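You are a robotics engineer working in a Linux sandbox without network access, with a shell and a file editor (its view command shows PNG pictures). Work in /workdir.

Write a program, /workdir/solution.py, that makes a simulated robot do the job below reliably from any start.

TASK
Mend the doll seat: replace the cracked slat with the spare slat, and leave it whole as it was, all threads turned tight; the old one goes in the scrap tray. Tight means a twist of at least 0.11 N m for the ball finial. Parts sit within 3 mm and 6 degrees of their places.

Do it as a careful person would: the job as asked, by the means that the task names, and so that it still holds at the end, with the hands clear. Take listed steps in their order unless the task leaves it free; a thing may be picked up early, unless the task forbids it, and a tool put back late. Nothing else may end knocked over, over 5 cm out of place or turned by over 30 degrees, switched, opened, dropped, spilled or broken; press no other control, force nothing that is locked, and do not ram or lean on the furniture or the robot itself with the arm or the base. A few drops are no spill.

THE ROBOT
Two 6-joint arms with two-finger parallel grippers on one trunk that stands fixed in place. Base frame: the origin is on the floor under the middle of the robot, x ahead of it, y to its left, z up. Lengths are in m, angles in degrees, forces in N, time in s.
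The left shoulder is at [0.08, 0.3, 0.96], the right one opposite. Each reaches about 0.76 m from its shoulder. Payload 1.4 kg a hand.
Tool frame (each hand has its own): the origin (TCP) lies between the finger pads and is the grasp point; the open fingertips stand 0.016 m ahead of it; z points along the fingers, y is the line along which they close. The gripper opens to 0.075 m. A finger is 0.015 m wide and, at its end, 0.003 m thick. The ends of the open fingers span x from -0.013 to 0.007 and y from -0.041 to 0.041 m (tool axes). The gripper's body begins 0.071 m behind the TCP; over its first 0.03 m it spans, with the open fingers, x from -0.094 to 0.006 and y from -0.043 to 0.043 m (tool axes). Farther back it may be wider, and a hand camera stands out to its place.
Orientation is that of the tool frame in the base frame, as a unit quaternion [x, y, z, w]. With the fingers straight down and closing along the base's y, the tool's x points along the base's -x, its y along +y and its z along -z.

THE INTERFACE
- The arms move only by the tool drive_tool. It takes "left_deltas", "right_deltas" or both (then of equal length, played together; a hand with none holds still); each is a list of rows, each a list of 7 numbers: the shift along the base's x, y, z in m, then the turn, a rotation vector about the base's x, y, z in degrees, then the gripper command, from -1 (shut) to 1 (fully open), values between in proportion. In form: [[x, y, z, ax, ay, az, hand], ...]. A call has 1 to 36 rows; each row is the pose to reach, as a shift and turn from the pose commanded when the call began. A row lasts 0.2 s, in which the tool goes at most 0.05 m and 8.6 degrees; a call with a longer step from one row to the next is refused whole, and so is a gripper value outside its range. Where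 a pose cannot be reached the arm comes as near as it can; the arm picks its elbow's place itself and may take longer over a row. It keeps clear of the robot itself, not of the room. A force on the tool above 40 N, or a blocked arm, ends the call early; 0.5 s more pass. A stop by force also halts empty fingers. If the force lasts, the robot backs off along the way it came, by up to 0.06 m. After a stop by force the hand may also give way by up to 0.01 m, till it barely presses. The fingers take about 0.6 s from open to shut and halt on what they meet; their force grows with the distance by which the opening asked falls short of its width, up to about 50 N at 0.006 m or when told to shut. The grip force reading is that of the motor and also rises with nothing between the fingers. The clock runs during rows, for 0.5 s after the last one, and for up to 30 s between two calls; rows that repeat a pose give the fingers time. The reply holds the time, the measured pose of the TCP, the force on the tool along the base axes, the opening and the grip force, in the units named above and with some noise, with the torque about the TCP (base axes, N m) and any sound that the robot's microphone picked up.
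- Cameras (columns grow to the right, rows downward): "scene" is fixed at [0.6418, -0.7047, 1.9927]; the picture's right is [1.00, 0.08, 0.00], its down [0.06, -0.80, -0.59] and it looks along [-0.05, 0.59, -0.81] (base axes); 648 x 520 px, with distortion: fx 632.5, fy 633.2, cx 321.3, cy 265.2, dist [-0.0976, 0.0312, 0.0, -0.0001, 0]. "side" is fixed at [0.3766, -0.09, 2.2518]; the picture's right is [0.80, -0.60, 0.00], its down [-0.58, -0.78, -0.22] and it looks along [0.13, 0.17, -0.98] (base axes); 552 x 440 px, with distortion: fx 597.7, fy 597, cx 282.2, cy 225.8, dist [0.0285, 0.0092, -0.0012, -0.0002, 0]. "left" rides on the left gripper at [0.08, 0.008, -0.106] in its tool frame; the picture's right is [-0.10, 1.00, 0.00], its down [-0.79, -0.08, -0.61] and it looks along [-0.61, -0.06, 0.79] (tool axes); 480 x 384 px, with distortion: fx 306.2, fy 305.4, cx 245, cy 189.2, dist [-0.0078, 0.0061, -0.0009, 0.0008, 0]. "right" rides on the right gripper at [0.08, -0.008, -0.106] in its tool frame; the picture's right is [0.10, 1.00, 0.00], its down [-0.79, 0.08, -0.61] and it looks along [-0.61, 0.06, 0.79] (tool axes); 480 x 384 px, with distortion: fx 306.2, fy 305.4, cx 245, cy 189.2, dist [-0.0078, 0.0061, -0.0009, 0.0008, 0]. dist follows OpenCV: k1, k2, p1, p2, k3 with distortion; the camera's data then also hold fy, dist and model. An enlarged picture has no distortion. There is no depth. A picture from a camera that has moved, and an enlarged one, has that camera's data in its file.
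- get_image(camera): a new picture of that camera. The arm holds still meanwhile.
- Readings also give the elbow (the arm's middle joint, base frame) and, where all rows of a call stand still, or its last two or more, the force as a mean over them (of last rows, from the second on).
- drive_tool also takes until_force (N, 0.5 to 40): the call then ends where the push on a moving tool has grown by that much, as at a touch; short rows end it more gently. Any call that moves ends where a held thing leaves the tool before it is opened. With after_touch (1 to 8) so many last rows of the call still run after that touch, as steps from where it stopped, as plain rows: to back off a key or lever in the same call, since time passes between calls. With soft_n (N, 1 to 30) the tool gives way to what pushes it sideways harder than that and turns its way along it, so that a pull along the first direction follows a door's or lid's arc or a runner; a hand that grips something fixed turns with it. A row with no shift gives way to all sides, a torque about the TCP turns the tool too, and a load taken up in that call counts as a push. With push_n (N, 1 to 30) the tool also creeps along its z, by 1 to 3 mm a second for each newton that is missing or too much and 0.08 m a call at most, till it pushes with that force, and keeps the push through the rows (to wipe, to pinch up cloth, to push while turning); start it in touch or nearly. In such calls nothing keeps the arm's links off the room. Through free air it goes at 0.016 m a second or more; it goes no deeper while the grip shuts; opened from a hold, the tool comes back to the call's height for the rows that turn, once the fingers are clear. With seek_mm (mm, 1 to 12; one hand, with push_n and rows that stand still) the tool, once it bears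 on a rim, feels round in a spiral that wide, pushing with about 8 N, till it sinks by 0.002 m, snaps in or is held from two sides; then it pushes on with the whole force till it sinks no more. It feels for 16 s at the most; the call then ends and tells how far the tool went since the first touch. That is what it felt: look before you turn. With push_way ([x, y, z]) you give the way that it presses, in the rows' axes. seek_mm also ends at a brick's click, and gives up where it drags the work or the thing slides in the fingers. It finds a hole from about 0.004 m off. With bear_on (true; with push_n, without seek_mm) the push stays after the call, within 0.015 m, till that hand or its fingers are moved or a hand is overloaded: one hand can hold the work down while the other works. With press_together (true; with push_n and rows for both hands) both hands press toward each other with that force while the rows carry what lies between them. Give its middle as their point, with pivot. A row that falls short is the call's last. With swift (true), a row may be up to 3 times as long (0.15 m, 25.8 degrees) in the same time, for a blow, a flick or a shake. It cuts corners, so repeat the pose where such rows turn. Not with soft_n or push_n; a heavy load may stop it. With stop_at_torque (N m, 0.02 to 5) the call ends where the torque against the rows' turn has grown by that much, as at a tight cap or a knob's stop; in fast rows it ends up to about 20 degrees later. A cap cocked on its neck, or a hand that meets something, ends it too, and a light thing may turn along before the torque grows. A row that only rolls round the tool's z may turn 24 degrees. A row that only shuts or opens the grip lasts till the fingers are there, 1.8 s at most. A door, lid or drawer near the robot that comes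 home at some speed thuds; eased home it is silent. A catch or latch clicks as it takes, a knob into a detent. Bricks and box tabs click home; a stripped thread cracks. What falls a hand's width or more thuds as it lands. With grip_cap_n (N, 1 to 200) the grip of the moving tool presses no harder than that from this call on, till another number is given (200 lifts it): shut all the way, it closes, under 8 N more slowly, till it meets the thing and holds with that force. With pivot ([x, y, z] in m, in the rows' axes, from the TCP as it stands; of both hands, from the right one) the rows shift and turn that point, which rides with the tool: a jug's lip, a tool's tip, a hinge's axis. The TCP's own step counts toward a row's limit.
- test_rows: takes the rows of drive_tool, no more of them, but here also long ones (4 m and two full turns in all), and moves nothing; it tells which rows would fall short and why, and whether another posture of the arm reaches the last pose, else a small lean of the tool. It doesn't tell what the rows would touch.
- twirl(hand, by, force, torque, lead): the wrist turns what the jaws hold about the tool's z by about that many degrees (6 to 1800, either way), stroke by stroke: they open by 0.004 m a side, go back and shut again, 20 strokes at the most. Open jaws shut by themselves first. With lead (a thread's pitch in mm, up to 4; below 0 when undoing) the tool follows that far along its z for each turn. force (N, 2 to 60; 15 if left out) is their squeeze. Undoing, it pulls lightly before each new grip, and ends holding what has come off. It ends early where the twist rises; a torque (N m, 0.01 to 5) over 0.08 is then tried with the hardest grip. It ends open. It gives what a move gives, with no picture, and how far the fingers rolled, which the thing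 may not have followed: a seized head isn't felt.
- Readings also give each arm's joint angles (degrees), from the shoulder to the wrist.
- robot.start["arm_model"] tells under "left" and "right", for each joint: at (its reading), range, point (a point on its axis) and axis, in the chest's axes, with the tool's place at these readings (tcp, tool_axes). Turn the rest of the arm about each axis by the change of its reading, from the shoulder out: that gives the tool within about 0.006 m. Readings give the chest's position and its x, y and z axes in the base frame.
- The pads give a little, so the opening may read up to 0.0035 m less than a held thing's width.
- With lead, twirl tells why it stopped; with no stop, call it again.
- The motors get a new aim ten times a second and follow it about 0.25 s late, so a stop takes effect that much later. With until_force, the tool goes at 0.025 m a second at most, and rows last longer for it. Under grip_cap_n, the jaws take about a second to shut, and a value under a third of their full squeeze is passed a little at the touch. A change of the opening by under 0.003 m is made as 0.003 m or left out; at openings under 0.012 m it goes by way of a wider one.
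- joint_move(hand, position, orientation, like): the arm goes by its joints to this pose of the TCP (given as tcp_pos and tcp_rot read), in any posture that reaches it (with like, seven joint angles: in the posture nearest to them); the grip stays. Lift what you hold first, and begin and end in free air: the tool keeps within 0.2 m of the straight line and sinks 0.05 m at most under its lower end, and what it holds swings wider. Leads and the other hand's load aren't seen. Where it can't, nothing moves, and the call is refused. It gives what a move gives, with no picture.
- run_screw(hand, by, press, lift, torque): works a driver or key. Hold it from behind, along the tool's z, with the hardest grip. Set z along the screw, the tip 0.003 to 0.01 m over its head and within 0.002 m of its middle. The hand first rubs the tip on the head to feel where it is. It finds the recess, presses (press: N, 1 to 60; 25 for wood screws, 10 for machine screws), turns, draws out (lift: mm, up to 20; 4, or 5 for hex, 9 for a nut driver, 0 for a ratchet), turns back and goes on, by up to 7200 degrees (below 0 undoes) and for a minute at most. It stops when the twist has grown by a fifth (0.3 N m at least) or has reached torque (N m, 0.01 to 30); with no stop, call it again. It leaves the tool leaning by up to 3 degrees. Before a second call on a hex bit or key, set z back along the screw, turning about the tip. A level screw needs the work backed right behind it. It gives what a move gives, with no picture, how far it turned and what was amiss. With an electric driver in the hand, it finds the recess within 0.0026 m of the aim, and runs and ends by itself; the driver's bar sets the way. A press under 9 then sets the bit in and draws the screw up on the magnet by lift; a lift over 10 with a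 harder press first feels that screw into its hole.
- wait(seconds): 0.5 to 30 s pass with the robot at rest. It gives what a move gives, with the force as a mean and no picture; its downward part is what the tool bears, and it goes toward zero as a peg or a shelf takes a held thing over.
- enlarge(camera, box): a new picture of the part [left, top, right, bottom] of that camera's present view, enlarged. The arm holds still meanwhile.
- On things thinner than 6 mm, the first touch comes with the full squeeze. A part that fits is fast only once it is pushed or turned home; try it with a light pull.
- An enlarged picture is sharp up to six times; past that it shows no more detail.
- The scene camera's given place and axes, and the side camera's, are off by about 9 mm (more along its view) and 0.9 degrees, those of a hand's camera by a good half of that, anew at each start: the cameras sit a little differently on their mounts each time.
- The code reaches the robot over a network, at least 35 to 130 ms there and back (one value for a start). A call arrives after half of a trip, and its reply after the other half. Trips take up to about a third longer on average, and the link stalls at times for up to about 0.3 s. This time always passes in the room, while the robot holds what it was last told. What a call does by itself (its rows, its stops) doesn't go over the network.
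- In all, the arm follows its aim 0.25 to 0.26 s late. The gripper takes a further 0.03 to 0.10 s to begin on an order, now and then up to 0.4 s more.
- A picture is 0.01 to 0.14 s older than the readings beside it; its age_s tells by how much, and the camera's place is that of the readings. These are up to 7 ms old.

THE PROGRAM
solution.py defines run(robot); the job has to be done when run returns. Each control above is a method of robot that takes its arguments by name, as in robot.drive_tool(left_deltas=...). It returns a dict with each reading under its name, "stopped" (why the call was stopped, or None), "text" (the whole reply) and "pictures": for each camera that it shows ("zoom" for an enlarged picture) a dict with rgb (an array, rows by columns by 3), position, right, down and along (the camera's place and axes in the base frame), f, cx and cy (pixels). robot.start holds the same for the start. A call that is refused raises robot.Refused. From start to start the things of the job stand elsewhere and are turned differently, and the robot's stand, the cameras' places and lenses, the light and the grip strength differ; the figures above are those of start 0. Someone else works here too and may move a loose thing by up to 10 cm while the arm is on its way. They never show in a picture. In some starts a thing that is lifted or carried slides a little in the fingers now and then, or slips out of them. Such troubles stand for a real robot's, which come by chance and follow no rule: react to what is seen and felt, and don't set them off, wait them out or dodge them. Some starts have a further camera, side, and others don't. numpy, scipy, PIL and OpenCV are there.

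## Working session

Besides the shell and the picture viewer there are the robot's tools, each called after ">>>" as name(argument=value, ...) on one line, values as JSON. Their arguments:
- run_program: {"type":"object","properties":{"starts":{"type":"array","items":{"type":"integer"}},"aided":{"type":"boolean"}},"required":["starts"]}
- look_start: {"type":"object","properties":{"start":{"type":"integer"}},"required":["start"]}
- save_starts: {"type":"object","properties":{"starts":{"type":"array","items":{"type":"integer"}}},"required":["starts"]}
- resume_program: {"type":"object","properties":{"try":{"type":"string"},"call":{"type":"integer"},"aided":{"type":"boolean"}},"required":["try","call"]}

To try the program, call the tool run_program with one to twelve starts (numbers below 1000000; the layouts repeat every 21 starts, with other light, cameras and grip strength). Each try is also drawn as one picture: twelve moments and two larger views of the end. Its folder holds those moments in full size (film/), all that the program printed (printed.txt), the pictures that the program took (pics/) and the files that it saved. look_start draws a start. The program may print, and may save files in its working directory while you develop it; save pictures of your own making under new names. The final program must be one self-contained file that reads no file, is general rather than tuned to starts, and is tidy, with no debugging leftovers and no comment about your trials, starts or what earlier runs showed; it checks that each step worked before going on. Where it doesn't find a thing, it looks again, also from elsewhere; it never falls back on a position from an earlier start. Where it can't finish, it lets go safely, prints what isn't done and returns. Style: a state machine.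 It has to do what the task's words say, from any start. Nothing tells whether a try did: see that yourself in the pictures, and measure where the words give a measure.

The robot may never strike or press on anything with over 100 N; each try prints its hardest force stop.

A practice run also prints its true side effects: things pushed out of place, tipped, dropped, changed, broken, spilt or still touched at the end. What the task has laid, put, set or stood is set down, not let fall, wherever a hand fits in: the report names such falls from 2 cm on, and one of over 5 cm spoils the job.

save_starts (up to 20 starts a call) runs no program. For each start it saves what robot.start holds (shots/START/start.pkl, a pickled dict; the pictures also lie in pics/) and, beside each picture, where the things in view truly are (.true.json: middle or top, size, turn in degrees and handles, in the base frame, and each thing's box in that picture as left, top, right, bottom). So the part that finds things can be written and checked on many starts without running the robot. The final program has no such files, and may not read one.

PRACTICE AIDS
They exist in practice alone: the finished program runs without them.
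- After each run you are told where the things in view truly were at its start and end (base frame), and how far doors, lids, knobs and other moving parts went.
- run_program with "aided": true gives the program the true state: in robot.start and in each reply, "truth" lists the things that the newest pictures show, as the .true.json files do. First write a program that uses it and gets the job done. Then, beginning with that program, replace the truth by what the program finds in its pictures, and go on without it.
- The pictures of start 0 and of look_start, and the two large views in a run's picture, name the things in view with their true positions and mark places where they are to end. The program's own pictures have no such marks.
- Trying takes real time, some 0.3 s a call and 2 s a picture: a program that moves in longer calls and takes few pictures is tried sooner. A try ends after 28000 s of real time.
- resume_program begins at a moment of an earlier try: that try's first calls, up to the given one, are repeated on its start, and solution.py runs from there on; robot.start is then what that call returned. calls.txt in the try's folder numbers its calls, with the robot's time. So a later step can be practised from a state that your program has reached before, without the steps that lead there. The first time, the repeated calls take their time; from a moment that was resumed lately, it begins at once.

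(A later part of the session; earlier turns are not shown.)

```bash
cd /workdir/dev && cat p5_scene.py p7_job.py
```

```text
# ---------------------------------------------------------------- the things on the table

PITCH, THREAD = 1.0 * MM, 6.1 * MM
TIGHT, THREAD_RATE = 0.21, 0.013   # the twist aimed for, in N m, and its rise for each degree
HARD, PRESS = 50, 20               # grip, and the push that keeps the seat from turning along, in N
BALL = np.array([0, 0, 0.0191])
STAND_TOP = 0.009
SEAT_TOP = TABLE + 0.211
SEATED, PARKED, HELD, SCRAPPED = "seated", "parked", "held", "scrapped"
JOLTS = [(x * 0.012, y * 0.012) for x, y in ((0, 1), (0, -1), (1, 0), (-1, 0))]
STANDING = spread(2, 2, 0.2, 0.5, 0.2, 2)

# width: between the pads; entry: height on the seat at which it engages; reach: from its middle to where it does
Kind = namedtuple("Kind", "shape width entry reach squeeze grips")


def bar_grips(height, choices):
    return [turn(z=sense) @ shift(-back, 0, height) @ fingers_down(0, pitch)
            for back, pitch in choices for sense in (0, 180)]


def ball_grip(yaw, pitch):
    return shift(*BALL) @ fingers_down(yaw, pitch) @ shift(0.001, 0, -0.007)


SLATS = Kind(SLAT, 0.008, 0.166, 0.062, 15, bar_grips(0.033, [(0.018, 10), (0.022, 20), (0.026, 0), (0.026, 30)]))
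END_GRIPS = bar_grips(0.031, [(0, 0), (-0.02, 0), (-0.04, 0), (-0.04, -12), (-0.045, -24), (-0.045, -36)])
RAILS = Kind(RAIL, 0.022, 0.189, 0.072, 20, bar_grips(0.020, [(0.012, 10), (0.015, 20), (0.015, 30)]))
FINIALS = Kind(FINIAL, 0.0238, 0.189, 0.0, 20, [])


class Missing(Trouble):
    """A thing is not where it was."""

    def __init__(self, thing):
        super().__init__(f"the {thing.name} is not where it was")
        self.thing = thing


class Thing(Body):
    """Something that stands on the table."""

    def __init__(self, name, shape, local, sigma=None):
        super().__init__(local, shape, sigma=sigma)
        self.name, self.status, self.known = name, PARKED, False


class Part(Thing):
    """A piece that comes off the seat."""

    def __init__(self, name, kind, home):
        super().__init__(name, kind.shape, home)
        self.kind, self.home, self.grip = kind, home, None
        self.undone, self.tight = 0.0, True

    def hang(self, status, parent, sigma):
        """Leave the part where it is, but let it go with another body from now on."""
        self.status, self.known = status, True
        self.place(self.world if parent is None else inverse(parent.world) @ self.world, parent, sigma)


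class Scene:
    """Where everything is, kept up to date from the hands' cameras."""

    def __init__(self, arms):
        self.arms = arms
        self.seat = Thing("seat", FRAME, on_table(0, 0), spread(3, 3, 0.1, 0.1, 0.1, 2))
        self.stand = Thing("slat stand", STAND, on_table(0, 0), spread(1, 1, 0.1, 0.1, 0.1, 0.5))
        self.tray = Thing("scrap tray", TRAY, on_table(0, 0), spread(3, 3, 0.1, 0.1, 0.1, 1.5))
        self.slats = [Part(f"{name} slat", SLATS, shift(z=0.064 + 0.034 * level))
                      for level, name in enumerate(("lowest", "middle", "top"))]
        self.rail = Part("top rail", RAILS, shift(z=0.166))
        self.finials = [Part(f"{name} finial", FINIALS, shift(x, 0, 0.180))
                        for name, x in (("first", -0.072), ("second", 0.072))]
        for part in (*self.slats, self.rail, *self.finials):
            self.put_home(part)
        self.spare = Part("spare slat", SLATS, shift(z=TABLE + STAND_TOP))
        self.spare.sigma = STANDING
        self.parts = [*self.slats, self.rail, *self.finials, self.spare]

    @property
    def things(self):
        """Everything whose place is known."""
        return [thing for thing in (self.seat, self.stand, self.tray, *self.parts)
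                if (self.seat if thing.status == SEATED else thing).known]

    def group(self, root):
        return [root] + [part for part in self.parts if part.parent is root]

    def put_home(self, part, height=None):
        part.status = SEATED
        local = part.home if height is None else shift(z=height - part.home[2, 3]) @ part.home
        rise = 2.0 if part.kind is FINIALS else 0.5
        part.place(local, self.seat, spread(0.3, 0.3, rise, 0.3, 0.3, 0.3))

    def put_aside(self, part):
        x, y = carry(inverse(self.stand.world), part.world[:3, 3])[:2]
        on_stand = abs(x) < 0.11 and abs(y) < 0.14
        level = on_table(*part.world[:2, 3], heading(part.world)) @ shift(z=STAND_TOP * on_stand)
        part.place(level)
        part.hang(PARKED, None, STANDING)

    def on_seat(self, part):
        return inverse(self.seat.world) @ part.world

    def held(self, arm):
        return [part for part in self.parts if part.parent is arm.body]

    def other_hands(self, arm):
        """The bodies that make up the other hand, as it stands now."""
        hands = [(Body(other.tool, WRIST), other.opening) for other in self.arms if other is not arm]
        return [body for hand, opening in hands for body in (hand, *hand_pieces(hand, opening))]

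    def best_fit(self, trials, bodies, target, enough):
        """Run trials, each of which sets up and gives a fit, and keep the poses of the one that suits the target best."""
        before, best = [(body, body.local) for body in bodies], None
        for trial in trials:
            for body, local in before:
                body.local = local
            fit = trial()
            found, expected = fit.support(*target)
            score = fit.score(target) + 0.3 * fit.score()
            if best is None or score > best[0]:
                best = score, fit, found, expected, [body.local for body in bodies]
            if found >= enough * expected and best[1] is fit:
                break
        for body, local in zip(bodies, best[4]):
            body.local = local
        return best[1:4]

    def look(self, arm, target, details=(), blur=8.0):
        """Fit the hand and the things to a new picture, and to enlargements round (body, point, zoom) details."""
        shot, things, hand = arm.shoot(), self.things, arm.body
        for other in self.arms:
            other.body.sigma = None
        hand.place(arm.tool, sigma=arm.uncertainty())
        for thing in things:
            if thing.status == PARKED:
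                thing.expected = thing.local
        views, before = [shot.view(hand)], [(body, body.local) for body in things + [hand]]
        views[0].screens += self.other_hands(arm)

        def trial(x, y, width):
            hand.local = hand.expected @ shift(x, y)
            return Fit(views, things, width)

        starts = [(0, 0, blur), (0, 0, 4.0), (0, 0, 24.0)] + [(x, y, 10.0) for x, y in JOLTS]
        fit, found, expected = self.best_fit([partial(trial, *start) for start in starts], things + [hand],
                                             self.group(target), 0.75)
        if expected >= 12 and found < 0.45 * expected:
            show(fit, self, arm)  # dev
            for body, local in before:
                body.local = local
            raise Missing(target)
        if details:
            views += [arm.shoot(views[0].box(carry(body.world, point), zoom)).view(hand) for body, point, zoom in details]
            fit = Fit(views, things, 5.0)
        arm.believe(hand.world, shot.angles)
        show(fit, self, arm)  # dev
        return fit

    def find(self, root, shots, least):
        """Search these pictures for a thing with at least so many edge points; tells whether it is there."""
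        root.known = False
        group, others, sigma = self.group(root), self.things, root.sigma
        tools = [shot.tool() for shot in shots]
        views = [shot.view(tool) for shot, tool in zip(shots, tools)]
        options = [(*guess, view) for view in views for guess in guesses(view, root, group, others, 3)]
        options.sort(key=lambda option: -option[0])

        def trial(frame, view):
            root.place(frame, sigma=spread(25, 25, 0.1, 0.1, 0.1, 12))
            return Fit([view], group + others, 16.0)

        before = [(body, body.local) for body in group + others]
        fit, found, expected = self.best_fit([partial(trial, *option[1:]) for option in options[:8]],
                                             group + others + tools, group, 2)
        note("find", root.name, found, expected, views.index(fit.views[0]))  # dev
        root.known = found >= max(least, 0.6 * expected)
        if root.known:
            shot = shots[views.index(fit.views[0])]
            shot.arm.believe(fit.views[0].camera.parent.world, shot.angles)
        else:
            for body, local in before:
                body.local = local
        root.place(root.local, sigma=sigma)
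        return root.known

    def adjust(self, shots, blur):
        """Make the arms' errors and the places of the large things agree with all these pictures."""
        roots, sightings = [thing for thing in (self.seat, self.stand, self.tray) if thing.known], []
        for shot in shots:
            tool, before = shot.tool(), [(thing, thing.local) for thing in self.things]
            fit = Fit([shot.view(tool)], self.things, blur)
            for root in roots:
                found, expected = fit.support(*self.group(root))
                if found >= max(40, 0.65 * expected):
                    sightings.append((shot, root, inverse(root.world) @ tool.world))
            for thing, local in before:
                thing.local = local
        arms, frames = list(dict.fromkeys(shot.arm for shot in shots)), [root.local for root in roots]

        def misfit(values):
            errors, moves = values[:9 * len(arms)].reshape(-1, 9), values[9 * len(arms):].reshape(-1, 3)
            for arm, error in zip(arms, errors):
                error = arm.likely_errors @ error
                arm.error, arm.offset = error[:6], error[6:]
            for root, frame, (x, y, yaw) in zip(roots, frames, moves):
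                root.local = frame @ shift(0.03 * x, 0.03 * y) @ turn(z=6 * yaw)
            return np.concatenate([values] + [gap(shot.arm.forward(shot.angles)[0], root.world @ tool)
                                              / spread(3, 3, 3, 0.6, 0.6, 0.6) for shot, root, tool in sightings])

        result = least_squares(misfit, np.zeros(9 * len(arms) + 3 * len(roots)), loss="soft_l1", f_scale=2, max_nfev=12)
        misfit(result.x)
        covariance = np.linalg.inv(result.jac.T @ result.jac)
        for at, arm in zip(range(0, 99, 9), arms):
            arm.doubt = arm.likely_errors @ covariance[at:at + 9, at:at + 9] @ arm.likely_errors.T
        note("adjust", len(sightings), round(result.cost, 1))  # dev

    def clearance(self, tool, opening, load=(), ignore=()):
        """The gap that the hand at this pose, with its (part, grip) load, leaves to everything else."""
        hand = Body(tool, WRIST)
        movers = [hand, *hand_pieces(hand, opening)] + [Body(inverse(grip), part.shape, hand) for part, grip in load]
        skipped = [part for part, _ in load] + list(ignore)
        return clearance(movers, [thing for thing in self.things if thing not in skipped] + [Body(np.eye(4), TRUNK)])


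# ---------------------------------------------------------------- the job

# Where the hands look from: bearing and distance from the shoulder, height, heading of the camera.
LEFT_VIEWS = [(40, 0.34, 0.98, 0), (45, 0.33, 1.02, -95), (20, 0.28, 1.03, -55), (-20, 0.27, 1.03, 0),
              (-15, 0.30, 1.02, 95), (20, 0.36, 1.02, 110)]
RIGHT_VIEWS = [(30, 0.42, 1.0, 10), (20, 0.36, 1.0, 0), (35, 0.42, 1.0, 30), (15, 0.38, 1.0, 50)]
RIGHT_REST = (0, 0.3, 1.0, 0)
UPSIDE_DOWN = shift(z=0.034) @ turn(x=180)


class Job:
    """The state machine: what is known of the parts decides which step comes next."""

    def __init__(self, robot):
        self.link = Link(robot)
        self.scene = Scene([Arm(self.link, side) for side in ("left", "right")])
        self.left, self.right = (Worker(arm, self.scene) for arm in self.scene.arms)
        self.cracked = self.seat_place = None

    def in_the_way(self):
        """The parts that must come off before the cracked slat, in that order."""
        scene = self.scene
        return [*scene.finials, scene.rail, *scene.slats[:scene.slats.index(self.cracked):-1]]

    def next_step(self):
        scene = self.scene
        if self.seat_place is None:
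            return self.survey,
        if self.cracked is None:
            return self.find_crack,
        if self.cracked.status != SCRAPPED:
            for part in self.in_the_way():
                if part.status != PARKED:
                    return (self.remove if part.status == SEATED else self.park), part
            if self.cracked.status == SEATED:
                return self.remove, self.cracked
            if self.cracked.status == PARKED:
                return self.fetch, self.cracked
            return (self.scrap if scene.held(self.right.arm) else self.hand_over), self.cracked
        for part in [scene.spare, *self.in_the_way()[::-1]]:
            if part.status == PARKED:
                return self.fetch, part
            if part.status == HELD:
                return (self.park if self.left.home_for(part) is None else self.fit), part
            if part.kind is FINIALS and not part.tight:
                return self.left.screw, part
        return None

    # ---- states

    def survey(self):
        """Look over the table with both hands and find the seat, the stand, the spare and the tray."""
        scene = self.scene
        left = [self.left.peek(*view) for view in LEFT_VIEWS]
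        right = [self.right.peek(*view) for view in RIGHT_VIEWS]
        self.right.peek(*RIGHT_REST)
        dumpshots(left + right)  # dev
        for shots in (left, right):
            good = shots[0].arm.calibrate(shots)
            note("calibrate", good, shots[0].arm.mount[:3, 3] * 1e3)  # dev
        for thing, shots, least in ((scene.stand, left, 60), (scene.seat, left, 60), (scene.tray, right, 40)):
            if not scene.find(thing, shots, least):
                raise Missing(thing)
        if scene.stand.world[:2, 1] @ (scene.stand.world[:2, 3] - self.left.arm.chain.points[0][:2]) < 0:
            scene.stand.place(scene.stand.local @ turn(z=180), sigma=scene.stand.sigma)
        for blur in (20.0, 10.0):
            scene.adjust(left + right, blur)
        if not scene.find(scene.spare, left, 10):
            raise Missing(scene.spare)
        scene.spare.place(scene.spare.local @ turn(z=180 * (scene.spare.local[:3, 0] @ scene.stand.local[:3, 0] < 0)), sigma=STANDING)
        self.seat_place = scene.seat.world

    def find_crack(self):
        """See which slat has a line across its face."""
        scene = self.scene
        scores = self.left.blemishes(scene.slats)
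        note("crack", np.array(scores))  # dev
        if max(scores) < 3 * sorted(scores)[-2]:
            raise Trouble("no slat is plainly cracked")
        self.cracked = scene.slats[int(np.argmax(scores))]
        scene.spare.home = self.cracked.home

    def remove(self, part):
        if part.kind is FINIALS:
            self.left.unscrew(part)
        else:
            grip = next((grip for grip in part.kind.grips if self.left.fits_seat(part, grip)), None)
            if grip is None:
                raise Trouble(f"the {part.name} is out of reach")
            self.left.take(part, grip)
        self.left.draw_out(part)

    def park(self, part):
        place = self.left.place_for(part, inverse(part.local))
        if place is None:
            raise Trouble(f"there is no room for the {part.name}")
        note("place", mmdeg(gap(np.eye(4), inverse(self.scene.stand.world) @ place)))  # dev
        self.left.set_down(part, place)

    def fetch(self, part):
        self.left.take(part, self.left.grip_for(part))
        self.left.lift(part)

    def fit(self, part):
        home = self.left.home_for(part)
        self.left.enter(part, home)
        if part.kind is FINIALS:
            self.scene.put_home(part, self.scene.on_seat(part)[2, 3])
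            part.undone = THREAD
        else:
            self.left.slide_home(part, home)

    def hand_over(self, slat):
        """Pass the slat, held flat between the shoulders, to the hand that reaches the tray."""
        left, right = self.left, self.right
        held = inverse(slat.local)
        grip = max((turn(z=sense) @ UPSIDE_DOWN @ shift(0.035, 0, 0.024) @ fingers_down(0, 20) for sense in (0, 180)),
                   key=lambda grip: grip[:3, 0] @ held[:3, 0])
        sense = turn(z=180 * (held[0, 0] > 0))
        meeting = max((shift(x, 0, 1.1) @ turn(z=yaw) @ turn(x=-90) @ sense for x in (0.38, 0.42, 0.46) for yaw in (0, 10)),
                      key=lambda frame: min(left.arm.room(frame @ held), right.arm.room(frame @ grip)))
        left.focus = right.focus = slat
        left.fly(meeting @ held)
        left.measure(slat)
        right.arm.set_opening(0.045)
        right.fly(slat.world @ grip @ shift(z=-0.08))
        right.look(blur=24.0)
        for distance in (0.04, 0.0):
            right.arm.move(slat.world @ grip @ shift(z=-distance), speed=0.05)
            right.look()
        right.align(right.arm.body, lambda: slat.world @ grip, 3 * MM, rise=2.5 * MM)
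        right.clasp(slat, slat.kind.squeeze)
        right.look()
        left.arm.set_opening(0.04)
        right.hold(slat)
        left.arm.move(left.arm.tool @ shift(z=-0.07), speed=0.06)
        left.peek(*LEFT_VIEWS[0])
        right.measure(slat)

    def scrap(self, slat):
        """Set the slat down in the tray."""
        self.right.lay_in_tray(slat)
        self.right.peek(*RIGHT_REST)
```

```bash
cd /workdir/dev && cat p6_work.py
```

```text
# ---------------------------------------------------------------- working with one hand

def azimuth(arm, position):
    out = position - arm.chain.points[0]
    return np.arctan2(out[1], out[0]) / DEG


def raised(frame, height):
    return shift(z=height) @ frame


def sideways(miss, reach):
    """How far a miss in place and heading puts the worse end of a thing off."""
    return np.linalg.norm(miss[:2]) + reach * abs(miss[5])


class Worker:
    """What one hand can do with the parts, checked by its camera."""

    def __init__(self, arm, scene):
        self.arm, self.scene, self.focus = arm, scene, None

    def look(self, *details, blur=8.0):
        return self.scene.look(self.arm, self.focus, details, blur)

    def tool_for(self, body, goal):
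        """The tool pose that takes this body, which goes with the hand, to the goal."""
        return goal @ inverse(body.world) @ self.arm.body.world

    # ---- getting about

    def leaned(self, tool, floor=0.0):
        """This pose, leaned outward till the arm reaches it and lifted till the fingers and their load clear a floor."""
        arm = self.arm
        out = turn(z=azimuth(arm, tool[:3, 3]))
        hanging = np.concatenate([[[0, 0, 0.02]]] + [carry(part.local, solid.points)
                                                     for part in self.scene.held(arm) for solid in part.shape])
        for lean in range(0, 60, 3):
            frame = out @ turn(y=-lean) @ inverse(out) @ pose(matrix=tool[:3, :3])
            frame[:3, 3] = *tool[:2, 3], max(tool[2, 3], floor - carry(frame, hanging)[:, 2].min())
            if arm.room(frame) > 3:
                return frame
        raise Trouble(f"the {arm.side} arm cannot reach {tool[:3, 3].round(3)}")

    def aloft(self, tool):
        """A pose over this one, clear of the trunk, from which the hand and its load pass over the seat."""
        out = (tool[:3, 3] - self.arm.chain.points[0]) * [1, 1, 0]
        return self.leaned(shift(*out * max(0.0, 0.23 / np.linalg.norm(out) - 1)) @ tool, SEAT_TOP + 0.025)

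    def fly(self, goal):
        """Go up, and across by the joints to a pose over the goal."""
        arm = self.arm
        path = arm.plan([self.aloft(arm.tool)], 0.12)
        over = arm.angles_for(self.aloft(goal))
        count = int(np.abs(over - path[-1]).max() / (6 * DEG)) + 1
        arm.go(path + list(np.linspace(path[-1], over, count + 1)[1:]))

    def travel(self, goal, focus):
        """Come down to a pose that follows what the camera sees of the focus."""
        self.focus = focus
        self.fly(goal())
        self.look(blur=16.0)
        self.arm.move(self.leaned(goal()), speed=0.12)
        return self.look(blur=12.0)

    def peek(self, bearing, distance, height, yaw):
        """A picture from a pose given round the shoulder."""
        self.fly(shift(*self.arm.chain.points[0][:2], height) @ turn(z=bearing) @ shift(distance) @ fingers_down(yaw))
        return self.arm.shoot()

    def align(self, body, goal, tolerance, reach=0.0, details=(), rise=1.5 * MM):
        """Bring the hand, or the part in it, to a pose that follows what the camera sees."""
        arm = self.arm
        for _ in range(14):
            miss = gap(body.world, goal())
            off, lean = sideways(miss, reach), np.linalg.norm(miss[3:5]) / DEG
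            note("align", mmdeg(miss))  # dev
            if off < tolerance and abs(miss[2]) < rise and lean < 2.0:
                return True
            if off > 5 * MM or abs(miss[2]) > 4 * MM or lean > 2.0:
                arm.move(self.tool_for(body, goal()), speed=0.04)
            else:
                jacobian = arm.chain.forward(arm.motors())[1]
                jacobian[:3] += np.cross(jacobian[3:].T, body.world[:3, 3] - arm.body.world[:3, 3]).T
                rows, joints = [0, 1, 5], [3, 4, 5]
                if abs(miss[2]) > 0.7 * rise:
                    rows, joints = rows + [2], joints + [1]
                change = np.zeros(6)
                change[joints] = np.linalg.solve(jacobian[np.ix_(rows, joints)], (miss * [1, 1, 1, 0, 0, reach > 0])[rows])
                arm.nudge(change)
            self.look(*details, blur=5.0)
        return False

    # ---- taking and setting down

    def suits(self, part, grip, frames):
        """Whether the hand reaches the part in these poses by this grip without touching anything else."""
        tools = [frame @ grip for frame in frames]
        return all(self.arm.room(raised(tool, rise)) > 3 for tool in tools for rise in (0, 0.012)) and all(
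            self.scene.clearance(tool, part.kind.width + 0.018, ignore=[part]) > 2.5 * MM for tool in tools)

    def fits_seat(self, part, grip, home=None):
        """Whether this grip takes the part between its place in the seat and the top of the seat."""
        home = self.scene.seat.world @ (part.home if home is None else home)
        return self.suits(part, grip, [home, raised(home, part.kind.entry - part.home[2, 3])])

    def lifts(self, part, grip, frame):
        """Whether this grip takes the part off the table at this pose."""
        return self.suits(part, grip, [frame, raised(frame, 0.03)]) and self.arm.permits(
            [self.leaned(raised(frame @ grip, rise)) for rise in (0.2, 0.1, 0.05, 0)])

    def home_for(self, part):
        """The place in the seat, one or the other way round, to which the hand can take the part that it holds."""
        grip = inverse(part.local)
        if part.kind is FINIALS:
            return part.home @ turn(z=self.sweep(part)[2] + 180 - heading(self.scene.seat.world) - heading(grip))
        return next((home for home in (part.home, part.home @ turn(z=180)) if self.fits_seat(part, grip, home)), None)

    def grip_for(self, part):
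        """A grip for the parked part: one that also serves at the seat, else one nearer its far end."""
        if part.kind is FINIALS:
            pitch = self.sweep(part)[0]
            grips = [part.grip] + [ball_grip(yaw, pitch) for yaw in range(0, 360, 30)]
        else:
            homes = part.home, part.home @ turn(z=180)
            grips = [grip for home in homes for grip in part.kind.grips if self.fits_seat(part, grip, home)] + END_GRIPS
        for grip in grips:
            if self.lifts(part, grip, part.world):
                return grip
        raise Trouble(f"the {part.name} is out of reach")

    def take(self, part, grip):
        """Grip the part where it is."""
        arm = self.arm
        arm.set_opening(part.kind.width + 0.018)
        self.travel(lambda: raised(part.world @ grip, 0.03), part.parent or part)
        self.align(arm.body, lambda: self.leaned(raised(part.world @ grip, 0.025)), 3 * MM, rise=8 * MM)
        arm.move(part.world @ grip, speed=0.05)
        self.look()
        self.align(arm.body, lambda: part.world @ grip, 1.0 * MM, 0.03)
        self.clasp(part, part.kind.squeeze)
        self.look()
        self.hold(part)

    def clasp(self, part, force):
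        if abs(self.arm.close(force) - part.kind.width + 1.5 * MM) > 3.5 * MM:
            raise Trouble(f"the {part.name} is not between the fingers")

    def hold(self, part):
        part.hang(HELD, self.arm.body, spread(1, 0.5, 1, 1, 1.5, 1))

    def measure(self, part):
        """Look closely at how the part lies in the fingers."""
        self.hold(part)
        self.look(*self.details(part))
        self.hold(part)

    def details(self, part):
        if part.kind is FINIALS:
            return [(part, (0, 0, 0.004), 4)]
        return [(part, (end * part.kind.reach, 0, 0.008), 3) for end in (-1, 1)]

    def draw_out(self, part):
        """Lift the part in the hand straight off the seat."""
        scene, arm = self.scene, self.arm
        while scene.on_seat(part)[2, 3] < part.kind.entry + 4 * MM:
            height = scene.on_seat(part)[2, 3]
            step = min(0.04, part.kind.entry + 9 * MM - height)
            arm.move(self.tool_for(part, scene.seat.world @ raised(part.home, height + step - part.home[2, 3])), speed=0.03)
            self.look(blur=12.0)
            note("out", mmdeg(gap(part.home, scene.on_seat(part)))); tr(arm.link, part.name[-4:], "frame")  # dev
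            if scene.on_seat(part)[2, 3] < height + step / 3:
                raise Trouble(f"the {part.name} does not come out")

    def lift(self, part):
        """Lift the part in the hand off the table."""
        self.arm.move(raised(self.arm.tool, 0.03), speed=0.04)
        self.look()

    def places(self, part):
        """Poses in which the part could stand aside, the better ones first."""
        stand = self.scene.stand.world
        if part.kind is FINIALS:
            spots = [(x, y, STAND_TOP) for x in (0.093, -0.093) for y in (0.09, 0.025, -0.09)]
            spots += [(x, 0.29, 0) for x in (0.1, 0.03, -0.04)]
            return [shift(*carry(stand, spot)) @ turn(z=azimuth(self.arm, carry(stand, spot)) + yaw)
                    for spot in spots for yaw in (0, 45, -45, 90, -90)]
        lanes = [(x, y, 0) for y in (0.245, 0.2, 0.16) for x in (0.04, 0, 0.08)]
        lanes += [(x, y, STAND_TOP) for y in (0.122, 0.06, -0.122) for x in (0, -0.02, 0.02)]
        return [stand @ shift(*lane) @ turn(z=sense) for lane in lanes for sense in (0, 180)]

    def place_for(self, part, grip):
        """The first free place where this grip sets the part down and the usual ones take it again."""
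        scene = self.scene
        others = [other for other in scene.parts if other.status == PARKED and other.known and other is not part]
        for place in self.places(part):
            probe = [Body(place, part.shape)]
            if (clearance(probe, others) > 0.012 and clearance(probe, [scene.seat]) > 0.03
                    and self.lifts(part, grip, place)
                    and any(self.lifts(part, usual, place) for usual in part.kind.grips[:2] or [grip])):
                return place
        return None

    def set_down(self, part, place):
        """Stand the part in the hand at this place and let go of it."""
        arm, stand = self.arm, self.scene.stand
        local = inverse(stand.world) @ place
        part.grip = inverse(part.local)
        self.travel(lambda: self.tool_for(part, stand.world @ raised(local, 0.025)), stand)
        self.measure(part)
        self.align(part, lambda: raised(stand.world @ local, 0.008), 4 * MM, rise=4 * MM)
        arm.move(self.tool_for(part, stand.world @ raised(local, -0.006)), speed=0.02)
        arm.relax()
        self.look()
        note("down", mmdeg(gap(stand.world @ local, part.world))); tr(arm.link, part.name[-4:])  # dev
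        self.let_go(part, self.scene.put_aside)

    def let_go(self, part, settle):
        """Open, rise off the part and see that it stays."""
        arm = self.arm
        arm.set_opening(part.kind.width + 0.018)
        settle(part)
        self.focus = part.parent or part
        arm.move(self.leaned(raised(arm.tool, 0.03)), speed=0.06)
        return self.look()

    def lay_in_tray(self, slat):
        """Stand the slat, which is held by its lower edge, on its back in the tray, and let go of it."""
        arm, scene, tray = self.arm, self.scene, self.scene.tray

        def tool(place, height):
            return self.leaned(self.tool_for(slat, tray.world @ place), TABLE + 0.004 + height)

        def room(place):
            try:
                return scene.clearance(tool(place, 0.012), 0.024, [(slat, inverse(slat.local))]) - 0.1 * np.linalg.norm(place[:2, 3])
            except Trouble:
                return -1.0

        out = turn(z=azimuth(arm, tray.world[:3, 3]) - heading(tray.world))
        place = max((out @ shift(-back, side) @ turn(z=yaw) @ UPSIDE_DOWN for back in (0, 0.02)
                     for side in (-0.015, 0, 0.015) for yaw in (-105, -90, -75, 75, 90, 105)), key=room)
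        note("tray place", mmdeg(gap(UPSIDE_DOWN, place)), room(place))  # dev
        self.travel(lambda: tool(place, 0.045), tray)
        self.measure(slat)
        arm.move(tool(place, 0.012), speed=0.04)
        self.look()
        arm.move(tool(place, -0.004), speed=0.02)
        arm.relax()
        self.look()
        tr(arm.link, "crack")  # dev
        arm.set_opening(0.03)
        slat.hang(SCRAPPED, None, None)
        slat.known = False
        arm.move(arm.tool @ shift(z=-0.015), self.leaned(raised(arm.tool @ shift(z=-0.03), 0.05)), speed=0.05)
        self.look()

    def blemishes(self, slats):
        """For each seated slat, how strongly a line across its face stands out."""
        arm, scene = self.arm, self.scene
        middle = carry(scene.seat.world, [0, 0, 0.118])
        tools = [shift(*middle) @ fingers_down(heading(scene.seat.world) + side + askew, 25) @ shift(0.017, 0, -0.15)
                 for askew in (0, -20, 20, -35, 35) for side in (-90, 90)]
        self.focus = scene.seat
        self.fly(next((tool for tool in tools if arm.room(tool) > 8), tools[0]))
        self.look(blur=16.0)
        view = self.look((scene.seat, (0, 0, 0.118), 2.5)).views[-1]
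        cv2.imwrite("crack.png", view.rgb[..., ::-1].astype(np.uint8))  # dev
        scores = []
        for slat in slats:
            side = np.sign(carry(inverse(slat.world), view.camera.world[:3, 3])[1])
            x, z = np.meshgrid(np.arange(-0.05, 0.05, 0.0005), np.arange(0.011, 0.023, 0.0005))
            points = carry(slat.world, np.dstack([x, np.full_like(x, side * 0.004), z]))
            face = np.log(read_image(cv2.GaussianBlur(view.rgb, (0, 0), 1.2), view.project(points)) + 10)
            unevenness = np.linalg.norm(face - median_filter(face, (1, 25, 1)), axis=2)
            scores.append(float(np.median(unevenness.max(1))))
        return scores

    # ---- putting parts into the seat

    def enter(self, part, home):
        """Start the part in the hand into its grooves or on to its studs."""
        arm, scene, kind = self.arm, self.scene, part.kind

        def over(height):
            return scene.seat.world @ raised(home, kind.entry + height - home[2, 3])

        self.travel(lambda: self.tool_for(part, over(0.012)), scene.seat)
        self.measure(part)
        for attempt in range(6):
            arm.move(self.tool_for(part, over(0.004)), speed=0.02)
            self.look(*self.details(part))
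            self.align(part, lambda: over(0.003), 0.3 * MM, kind.reach, self.details(part))
            tr(arm.link, part.name[-4:], "frame")  # dev
            arm.sink(scene.on_seat(part)[2, 3] - kind.entry + 5 * MM)
            self.look(*self.details(part))
            note("sunk", mmdeg(gap(over(0), part.world))); tr(arm.link, part.name[-4:], "frame")  # dev
            if scene.on_seat(part)[2, 3] < kind.entry - 1.3 * MM:
                return
            arm.move(self.tool_for(part, over(0.01)), speed=0.02)
            self.measure(part)
        raise Trouble(f"the {part.name} does not go in")

    def slide_home(self, part, home):
        """Lower the entered part to its place and let go of it."""
        arm, scene = self.arm, self.scene
        for _ in range(8):
            height = scene.on_seat(part)[2, 3] - home[2, 3]
            note("home", mmdeg(gap(home, scene.on_seat(part)))); tr(arm.link, part.name[-4:], "frame")  # dev
            if height < 1.0 * MM:
                break
            arm.move(self.tool_for(part, scene.seat.world @ raised(home, max(height - 0.04, -1.5 * MM))), speed=0.03)
            self.look(blur=10.0)
        else:
            raise Trouble(f"the {part.name} sticks on its way down")
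        arm.relax()
        self.let_go(part, scene.put_home)

    # ---- threads

    def sweep(self, finial):
        """The pitch of the hand that gives the longest stroke round this finial, with the stroke's two headings."""
        arm, seat, best = self.arm, self.scene.seat.world, None
        frames = [shift(*raised(seat @ finial.home, rise)[:3, 3]) for rise in (0, 0.018)]
        middle = azimuth(arm, frames[0][:3, 3])
        for pitch in (0, 10, 20, 30, 36):
            half = 0
            while half < 85 and all(arm.room(frame @ ball_grip(middle + side * (half + 5), pitch)) > 3
                                    for frame in frames for side in (-1, 0, 1)):
                half += 5
            if best is None or half > best[0] + 5:
                best = half, pitch
        if best[0] < 15:
            raise Trouble(f"the {finial.name} is out of reach")
        return best[1], middle - best[0], middle + best[0]

    def round_ball(self, finial, pitch, yaw):
        return shift(*finial.world[:3, 3]) @ ball_grip(yaw, pitch)

    def surround(self, finial, pitch, yaw):
        """Bring the open fingers about the ball, at this heading."""
        arm, scene = self.arm, self.scene
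        if np.linalg.norm(arm.tool[:3, 3] - carry(finial.world, BALL)) > 0.02:
            arm.set_opening(0.04)
            self.travel(lambda: raised(self.round_ball(finial, pitch, yaw), 0.03), scene.seat)
        else:
            arm.set_opening(0.037)
            out = azimuth(arm, finial.world[:3, 3])
            now = out + wrap(heading(arm.tool) + 180 - out)
            headings = np.linspace(now, yaw, int(abs(now - yaw) / 7.4) + 2)[1:]
            arm.move(*[self.round_ball(finial, pitch, angle) for angle in headings])
            self.look()
        self.align(arm.body, lambda: self.round_ball(finial, pitch, yaw), 1.5 * MM, rise=2.5 * MM)
        note("height", round(finial.local[2, 3] * 1e3, 2), round(finial.undone * 1e3, 2)); tr(arm.link, "finial", "frame")  # dev

    def twist(self, finial, grasp, begin, end, press, ease=False):
        """Turn the gripped finial from one angle to another, counted from the grasp pose; gives the twist felt."""
        arm, axis, path = self.arm, shift(*finial.world[:3, 3]), []
        for angle in np.linspace(begin, end, int(abs(end - begin) / 7.4) + 2):
            tool = axis @ shift(z=PITCH * angle / 360) @ turn(z=angle) @ inverse(axis) @ grasp
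            path.append(arm.angles_for(tool, path[-1] if path else arm.joints()))
            if arm.chain.room(path[-1]) < -1.0:
                raise Trouble(f"the {finial.name} is out of reach")
        arm.bear(np.array(path), press, ease)
        return arm.reading("moment")[2]

    def turned(self, finial, angle):
        """Book a turn of the finial along its thread."""
        finial.undone += PITCH * angle / 360
        self.scene.put_home(finial, max(finial.home[2, 3], finial.local[2, 3] + PITCH * angle / 360))

    def unscrew(self, finial):
        """Turn the finial off its stud; ends with it in the hand."""
        arm, scene = self.arm, self.scene
        while finial.undone < 1.7 * THREAD:
            pitch, first, last = self.sweep(finial)
            self.surround(finial, pitch, first)
            self.clasp(finial, HARD if finial.tight else finial.kind.squeeze)
            grasp, begin = arm.tool, 20 * finial.tight
            if finial.tight:
                self.twist(finial, grasp, 0, 0.5, PRESS)
                self.twist(finial, grasp, 0.5, begin, PRESS)
                finial.tight = False
            self.twist(finial, grasp, begin, last - first, 2, ease=True)
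            self.turned(finial, last - first)
            if finial.undone > THREAD and self.comes_off(finial):
                return
        raise Trouble(f"the {finial.name} does not come off")

    def comes_off(self, finial):
        """Lift the gripped finial a little and see whether the seat stays behind."""
        arm, scene = self.arm, self.scene
        self.look()
        height = finial.local[2, 3]
        self.hold(finial)
        arm.move(raised(arm.tool, 0.006), speed=0.02)
        self.look(blur=12.0)
        note("lift", mmdeg(gap(finial.home, scene.on_seat(finial)))); tr(arm.link, "finial", "frame")  # dev
        if scene.on_seat(finial)[2, 3] > height + 2 * MM:
            return True
        arm.move(raised(arm.tool, -0.005), speed=0.02)
        scene.put_home(finial, height)
        return False

    def screw(self, finial):
        """Turn the finial down its stud till it is tight, and leave it."""
        arm = self.arm
        while finial.undone > 1.0 * MM:
            pitch, first, last = self.sweep(finial)
            self.surround(finial, pitch, last)
            self.clasp(finial, finial.kind.squeeze)
            angle = max(first - last, -360 * (finial.undone - 0.9 * MM) / PITCH)
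            self.twist(finial, arm.tool, 0, angle, 4, ease=True)
            self.turned(finial, angle)
        pitch, first, last = self.sweep(finial)
        self.surround(finial, pitch, last)
        grasp, angles = arm.tool, np.linspace(0, first - last, int((last - first) / 12) + 2)
        idle = [self.twist(finial, grasp, begin, end, 0) for begin, end in zip(angles, angles[1:])]
        note("idle", np.array(idle))  # dev
        while not finial.tight:
            if finial.undone < -3 * MM:
                raise Trouble(f"the {finial.name} does not get tight")
            self.surround(finial, pitch, last)
            self.clasp(finial, HARD)
            grasp, angle, felt = arm.tool, 0.0, [0.0]
            while angle > first - last and not finial.tight:
                end = max(first - last, angle - np.clip((TIGHT - felt[-1]) / THREAD_RATE * 0.7, 2.5, 12))
                felt.append(self.twist(finial, grasp, angle, end, PRESS) - np.interp(-end, -angles[1:], idle))
                angle, finial.tight = end, min(felt[-2:]) > 0.85 * TIGHT and felt[-1] > TIGHT
            note("felt", round(angle), np.array(felt[1:]))  # dev
            arm.relax()
            self.turned(finial, angle)
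        self.let_go(finial, self.scene.put_home)
        tr(arm.link, "finial", "frame")  # dev
```

```bash
cd /workdir/dev && cat dbg.py xdev.py fake.py t18.py t20.py t21.py e26.py mont.py; ls ../runs ../start0/pics
```

```text
def draw(fit,view,scale=2,maps=False):
    im=view.rgb
    if maps: im=np.dstack([view.maps[RED]+view.maps[WOOD],view.maps[GREEN]+view.maps[WOOD]*.6,view.maps[IVORY]*.6])*255
    im=cv2.resize(im.clip(0,255).astype(np.uint8)[...,::-1],None,fx=scale,fy=scale,interpolation=cv2.INTER_CUBIC)
    for o in (fit.outlines if fit else []):
        if o.view is not view: continue
        P=(view.project(carry(o.body.world,o.points))+.5)*scale-.5;m,s=o.pull(1.0)
        for p,k,b in zip(P,s,o.border):
            cv2.circle(im,tuple((p*8).round().astype(int)),8,((0,255,0) if b else (255,255,0)) if k>.5 else (0,0,255),-1,cv2.LINE_AA,3)
    if view.screens:
        g=np.stack(np.meshgrid(np.arange(0,view.size[0],3),np.arange(0,view.size[1],3)),-1)
        m=(view.cast([],g.reshape(-1,2))[1]==HAND).reshape(g.shape[:2]).astype(np.uint8)
        for c in cv2.findContours(m,cv2.RETR_LIST,cv2.CHAIN_APPROX_NONE)[0]: cv2.polylines(im,[(c*3*scale).astype(np.int32)],True,(255,0,255),1)
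    return im
import pickle,io,base64,time,traceback
np.set_printoptions(precision=2,suppress=True,linewidth=200)
def mmdeg(e): return np.r_[e[:3]*1e3,e[3:]/DEG].round(2)
NOW=[0];SHOT=[0];DRAW=[True];PROF={}
def log(*a):
    with open('log.txt','a') as f: print(*a,file=f)
def note(*a): log(f'{NOW[0]:.0f}',*a)
def show(fit,scene,arm):
    SHOT[0]+=1;n=arm.link.robot.n
    if DRAW[0]:
        ims=[cv2.resize(draw(fit,v,1),(480,384)) for v in fit.views];cv2.imwrite(f'f{n:04d}.jpg',np.hstack(ims))
    names=[('seat',scene.seat),('stand',scene.stand),('tray',scene.tray)]+[(p.name.replace(' ','')[:6],p) for p in scene.parts]
    S=[(k,*fit.support(b)) for k,b in names]
    log(f'      look#{n}',(arm.error/DEG).round(1),'seat',(scene.seat.world[:2,3]*1e3).round(),round(heading(scene.seat.world)),' '.join(f'{k}:{a}/{b}' for k,a,b in S if b))
def rep(tag,a): log(tag,NOW[0],a.side,(a.tool[:3,3]*1e3).round(1),'F',a.reading('force'),'M',a.reading('moment'),'op',a.opening,a.reading('grasp_force'))
def keep(name,arm,box=None):
    p=arm.link.picture(arm.side,box)
    pickle.dump(dict(pic=dict(p),tool=arm.tool,mount=arm.mount,opening=arm.opening,neutral=arm.neutral,read={k:v for k,v in arm.link.readings.items() if k not in('pictures','text')}),open(name+'.pkl','wb'))
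    cv2.imwrite(name+'.png',p['rgb'][...,::-1])
def szoom(link,name,P,half=54,cam='scene'):
    p=link.robot.get_image(camera=cam)['pictures'][cam]
    L=carry(inverse(camera_pose(p)),P);u,v=L[:2]/L[2]*p['f']+[p['cx'],p['cy']];h,w=p['rgb'].shape[:2];hv=half*h/w
    u=np.clip(u,half,w-half);v=np.clip(v,hv,h-hv);z=link.picture(cam,[u-half,v-hv,u+half,v+hv]);cv2.imwrite(name+'.png',z['rgb'][...,::-1])
def _names(): return {id(v):k for k,v in globals().items() if isinstance(v,type) and v.__module__==Body.__module__ or k in('FRAME','RAIL','SLAT','FINIAL','STAND','TRAY','SLATS','RAILS','FINIALS')}
class Counter:
    def __init__(s,r,n=0): s.r=r;s.n=n;s.start=r.start;s.Refused=r.Refused;s.truth=[]
    def __getattr__(s,k):
        def f(**a):
            s.n+=1;t=time.time();r=getattr(s.r,k)(**a);e=PROF.setdefault(k,[0,0]);e[0]+=1;e[1]=round(e[1]+time.time()-t,1)
            NOW[0]=r.get('time_s',NOW[0])
            if k=='get_image': s.truth=r.get('truth',[])
            for key in r:
                if key not in KEYS and r[key] is not None and not key.startswith(('left_','right_')) and not any(w in key for w in('joints allow','taken','every row','times;')): log('   REPLY',s.n,key,str(r[key])[:200])
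            return r
        return f
KEYS={'time_s','pictures','text','truth','chest position','chest axes'}
def checkpoint(job,tag=''):
    N=_names();rb=job.link.robot
    class P(pickle.Pickler):
        def persistent_id(s,o): return 'robot' if o is rb else N.get(id(o))
    job.link.readings={k:v for k,v in job.link.readings.items() if k!='pictures'}
    with open(f'cp_{rb.n}.pkl','wb') as f: P(f).dump(job)
    log(f'## cp {rb.n} {tag} t={job.link.readings["time_s"]}')
def restore(robot):
    rb=Counter(robot,CP_N)
    class U(pickle.Unpickler):
        def persistent_load(s,k): return rb if k=='robot' else globals()[k]
    return U(io.BytesIO(base64.b64decode(CP))).load()
def tr(link,*names):
    r=[(t['name'][:7],*(np.array(t['centre'])*1e3).round().astype(int).tolist(),t['yaw'],t['tilt']) for t in link.robot.truth if any(n in t['name'] for n in names) and 'centre' in t]
    if r: log('      truth',*r)

def dump(name,arm,box=None):
    p=arm.link.picture(arm.side,box);p=dict(p)
    pickle.dump(dict(pic=p,side=arm.side,tool=arm.tool,motors=arm.motors(),error=arm.error,mount=arm.mount,opening=arm.opening,neutral=arm.neutral,truth=arm.link.robot.truth),open(name+'.pkl','wb'))

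def dumpshots(shots):
    pickle.dump(([(s.arm.side,s.angles,s.opening,dict(s.picture)) for s in shots],{k:v for k,v in shots[0].arm.link.robot.start.items()}),open('shots.pkl','wb'))
def drive(robot,until=None,job=None):
    j=job or (restore(robot) if CP else Job(Counter(robot)))
    try:
        while True:
            st=j.next_step()
            if st is None: break
            tag=st[0].__name__+' '+' '.join(getattr(a,'name','') for a in st[1:])
            if until and until in tag: break
            checkpoint(j,tag);st[0](*st[1:])
    except Exception as e:
        log('EXC',traceback.format_exc()[-1500:]);print('EXC',repr(e)[:200])
        return None
    checkpoint(j,'end');log(PROF);return j
# offline planning check on all layouts
import sys,pickle
exec(open('/workdir/solution.py').read())
def note(*a): pass
from ortho import things,get
class Fake:
    class Refused(Exception): pass
    def __init__(s,n): s.start=pickle.load(open(f'/workdir/shots/{n}/start.pkl','rb'))
def world(n):
    rb=Fake(n);link=Link(rb);A=[Arm(link,'left'),Arm(link,'right')];sc=Scene(A);W=Worker(A[0],sc);R=Worker(A[1],sc);T=things(n)
    for b,k in((sc.seat,'top rail'),(sc.stand,'slat stand'),(sc.tray,'scrap')):
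        t=get(T,k);b.place(on_table(*t.get('centre',t.get('top'))[:2],t['yaw']),None,b.sigma);b.known=True
    sc.spare.place(sc.stand.world@shift(0,-.03,.009));sc.spare.known=True
    W.arm.permits=lambda tools:all(W.arm.room(t)>2 and np.hypot(t[0,3]-.06,t[1,3]-.3)>(.19 if azimuth(W.arm,t[:3,3])<35 else .225) for t in tools)
    R.arm.permits=lambda tools:True
    return sc,W,R
from fake import *
for n in range(21):
    sc,W,R=world(n);o=[];t0=time.time()
    for p in(*sc.finials,sc.rail,*sc.slats[::-1]):
        if p.kind is FINIALS:
            pitch,a,b=W.sweep(p);g=ball_grip(0,pitch);tag=f'p{pitch}'
        else:
            k=next((i for i,g in enumerate(p.kind.grips) if W.fits_seat(p,g)),None);tag=f'g{k}';g=p.kind.grips[k or 0]
        if p is sc.slats[0]: o.append(tag);break
        pl=W.place_for(p,g)
        if pl is None: o.append(tag+' NONE');p.place(shift(5));continue
        q=inverse(sc.stand.world)@pl;o.append(f'{tag}({q[0,3]*1e3:.0f},{q[1,3]*1e3:.0f},{heading(q):.0f})');p.place(pl);sc.put_aside(p)
    o.append('spare '+str([i for i,g in enumerate(SLATS.grips) if W.lifts(sc.spare,g,sc.spare.world)]))
    print(n,*o,f'{time.time()-t0:.1f}')
from fake import *
sc,W,R=world(0);L=W.arm;Rr=R.arm
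print(L.chain.limits/DEG)
def under(back,pitch): return shift(z=.034)@turn(x=180)@shift(-back,0,.024)@fingers_down(0,pitch)
def hand(T,op): h=Body(T,WRIST);return [h,*hand_pieces(h,op)]
for gi,gl in enumerate(SLATS.grips[::2]):
  for back,pitch in((.045,30),(.045,40),(.045,50),(.05,40),(-.03,40),(-.04,30)):
    gr=under(back,pitch);c=clearance(hand(gl,.026),hand(gr,.04));best=[]
    for x in(.36,.40,.44,.48):
     for z in(1.02,1.08,1.14):
      for yaw in(-10,0,10):
       for up in(0,15,30,45):
        H=shift(x,0,z)@turn(z=yaw)@turn(y=up)@turn(x=-90)
        best.append((round(min(L.room(H@gl),Rr.room(H@gr),Rr.room(H@gr@shift(z=-.06)),L.room(H@gl@shift(z=-.05)))),x,z,yaw,up))
    print(gi,back,pitch,round(c*1e3),sorted(best)[::-1][:3])
from fake import *
def under(back,pitch): return shift(z=.034)@turn(x=180)@shift(-back,0,.024)@fingers_down(0,pitch)
for n in range(21):
    sc,W,R=world(n);a=R.arm;c=sc.tray.world[:3,3];az=azimuth(a,c);o=[]
    p=sc.spare
    for back,pitch,hd in((-.04,20,90),(-.04,20,-90),(-.04,30,60),(-.04,30,-60),(-.04,40,0),(.05,40,0),(.05,30,0)):
        g=under(back,pitch);p.status=HELD;p.place(inverse(g),a.body);best=None
        for d in(0,.01,.02,.03,.04):
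            place=shift(*c)@turn(z=az)@shift(-d)@turn(z=hd)@shift(z=.038)@turn(x=180)
            try: T=R.leaned(place@g,TABLE+.005)
            except Trouble: continue
            S=T@inverse(g);ends=carry(inverse(sc.tray.world)@S,[[-.066,0,.017],[.066,0,.017]])
            if (np.abs(ends[:,:2])>[.085,.06]).any(): continue
            lean=np.linalg.norm(gap(place@g,T)[3:])/DEG
            best=(round(lean),round(ends[:,2].mean()*1e3-8),round(sc.clearance(T,.026,ignore=[p])*1e3))
        o.append(best)
    print(n,round(np.hypot(c[0]-.08,c[1]+.3),3),o)
def run(robot): drive(robot)
import sys,cv2,numpy as np
def mont(files,out,cols=3,scale=1.0,label=True):
    ims=[]
    for f in files:
        im=cv2.imread(f) if isinstance(f,str) else f
        if scale!=1: im=cv2.resize(im,None,fx=scale,fy=scale,interpolation=cv2.INTER_AREA if scale<1 else cv2.INTER_CUBIC)
        if label and isinstance(f,str): cv2.putText(im,f.split('/')[-1][:-4],(4,16),0,0.55,(0,255,255),1)
        ims.append(im)
    H=max(i.shape[0] for i in ims);W=max(i.shape[1] for i in ims)
    ims=[cv2.copyMakeBorder(i,0,H-i.shape[0],0,W-i.shape[1],0) for i in ims]
    cols=min(cols,len(ims))
    while len(ims)%cols: ims.append(np.zeros_like(ims[0]))
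    cv2.imwrite(out,np.vstack([np.hstack(ims[i:i+cols]) for i in range(0,len(ims),cols)]))
if __name__=='__main__':
    mont(sys.argv[3:],'/workdir/v/a.png',int(sys.argv[1]),float(sys.argv[2]))
../runs:
003_start7
004_start7
005_start18
006_start5
007_start5
008_start8
009_start5
009_start8
010_start8
011_start8
012_start8
013_start8
014_start8
015_start12
015_start17
015_start3
015_start8
016_start17
017_start14
017_start3
017_start5
017_start8
018_start0
018_start1
018_start10
018_start11
018_start12
018_start2
018_start3
018_start4
018_start5
018_start6
018_start7
018_start9
019_start3
019_start6
020_start11
020_start17
020_start3
020_start8
021_start11
021_start17
021_start3
022_start11
022_start2
022_start3
022_start8
023_start8
024_start8

../start0/pics:
000_left.json
000_left.png
000_right.json
000_right.png
000_scene.json
000_scene.png
000_side.json
000_side.png
```

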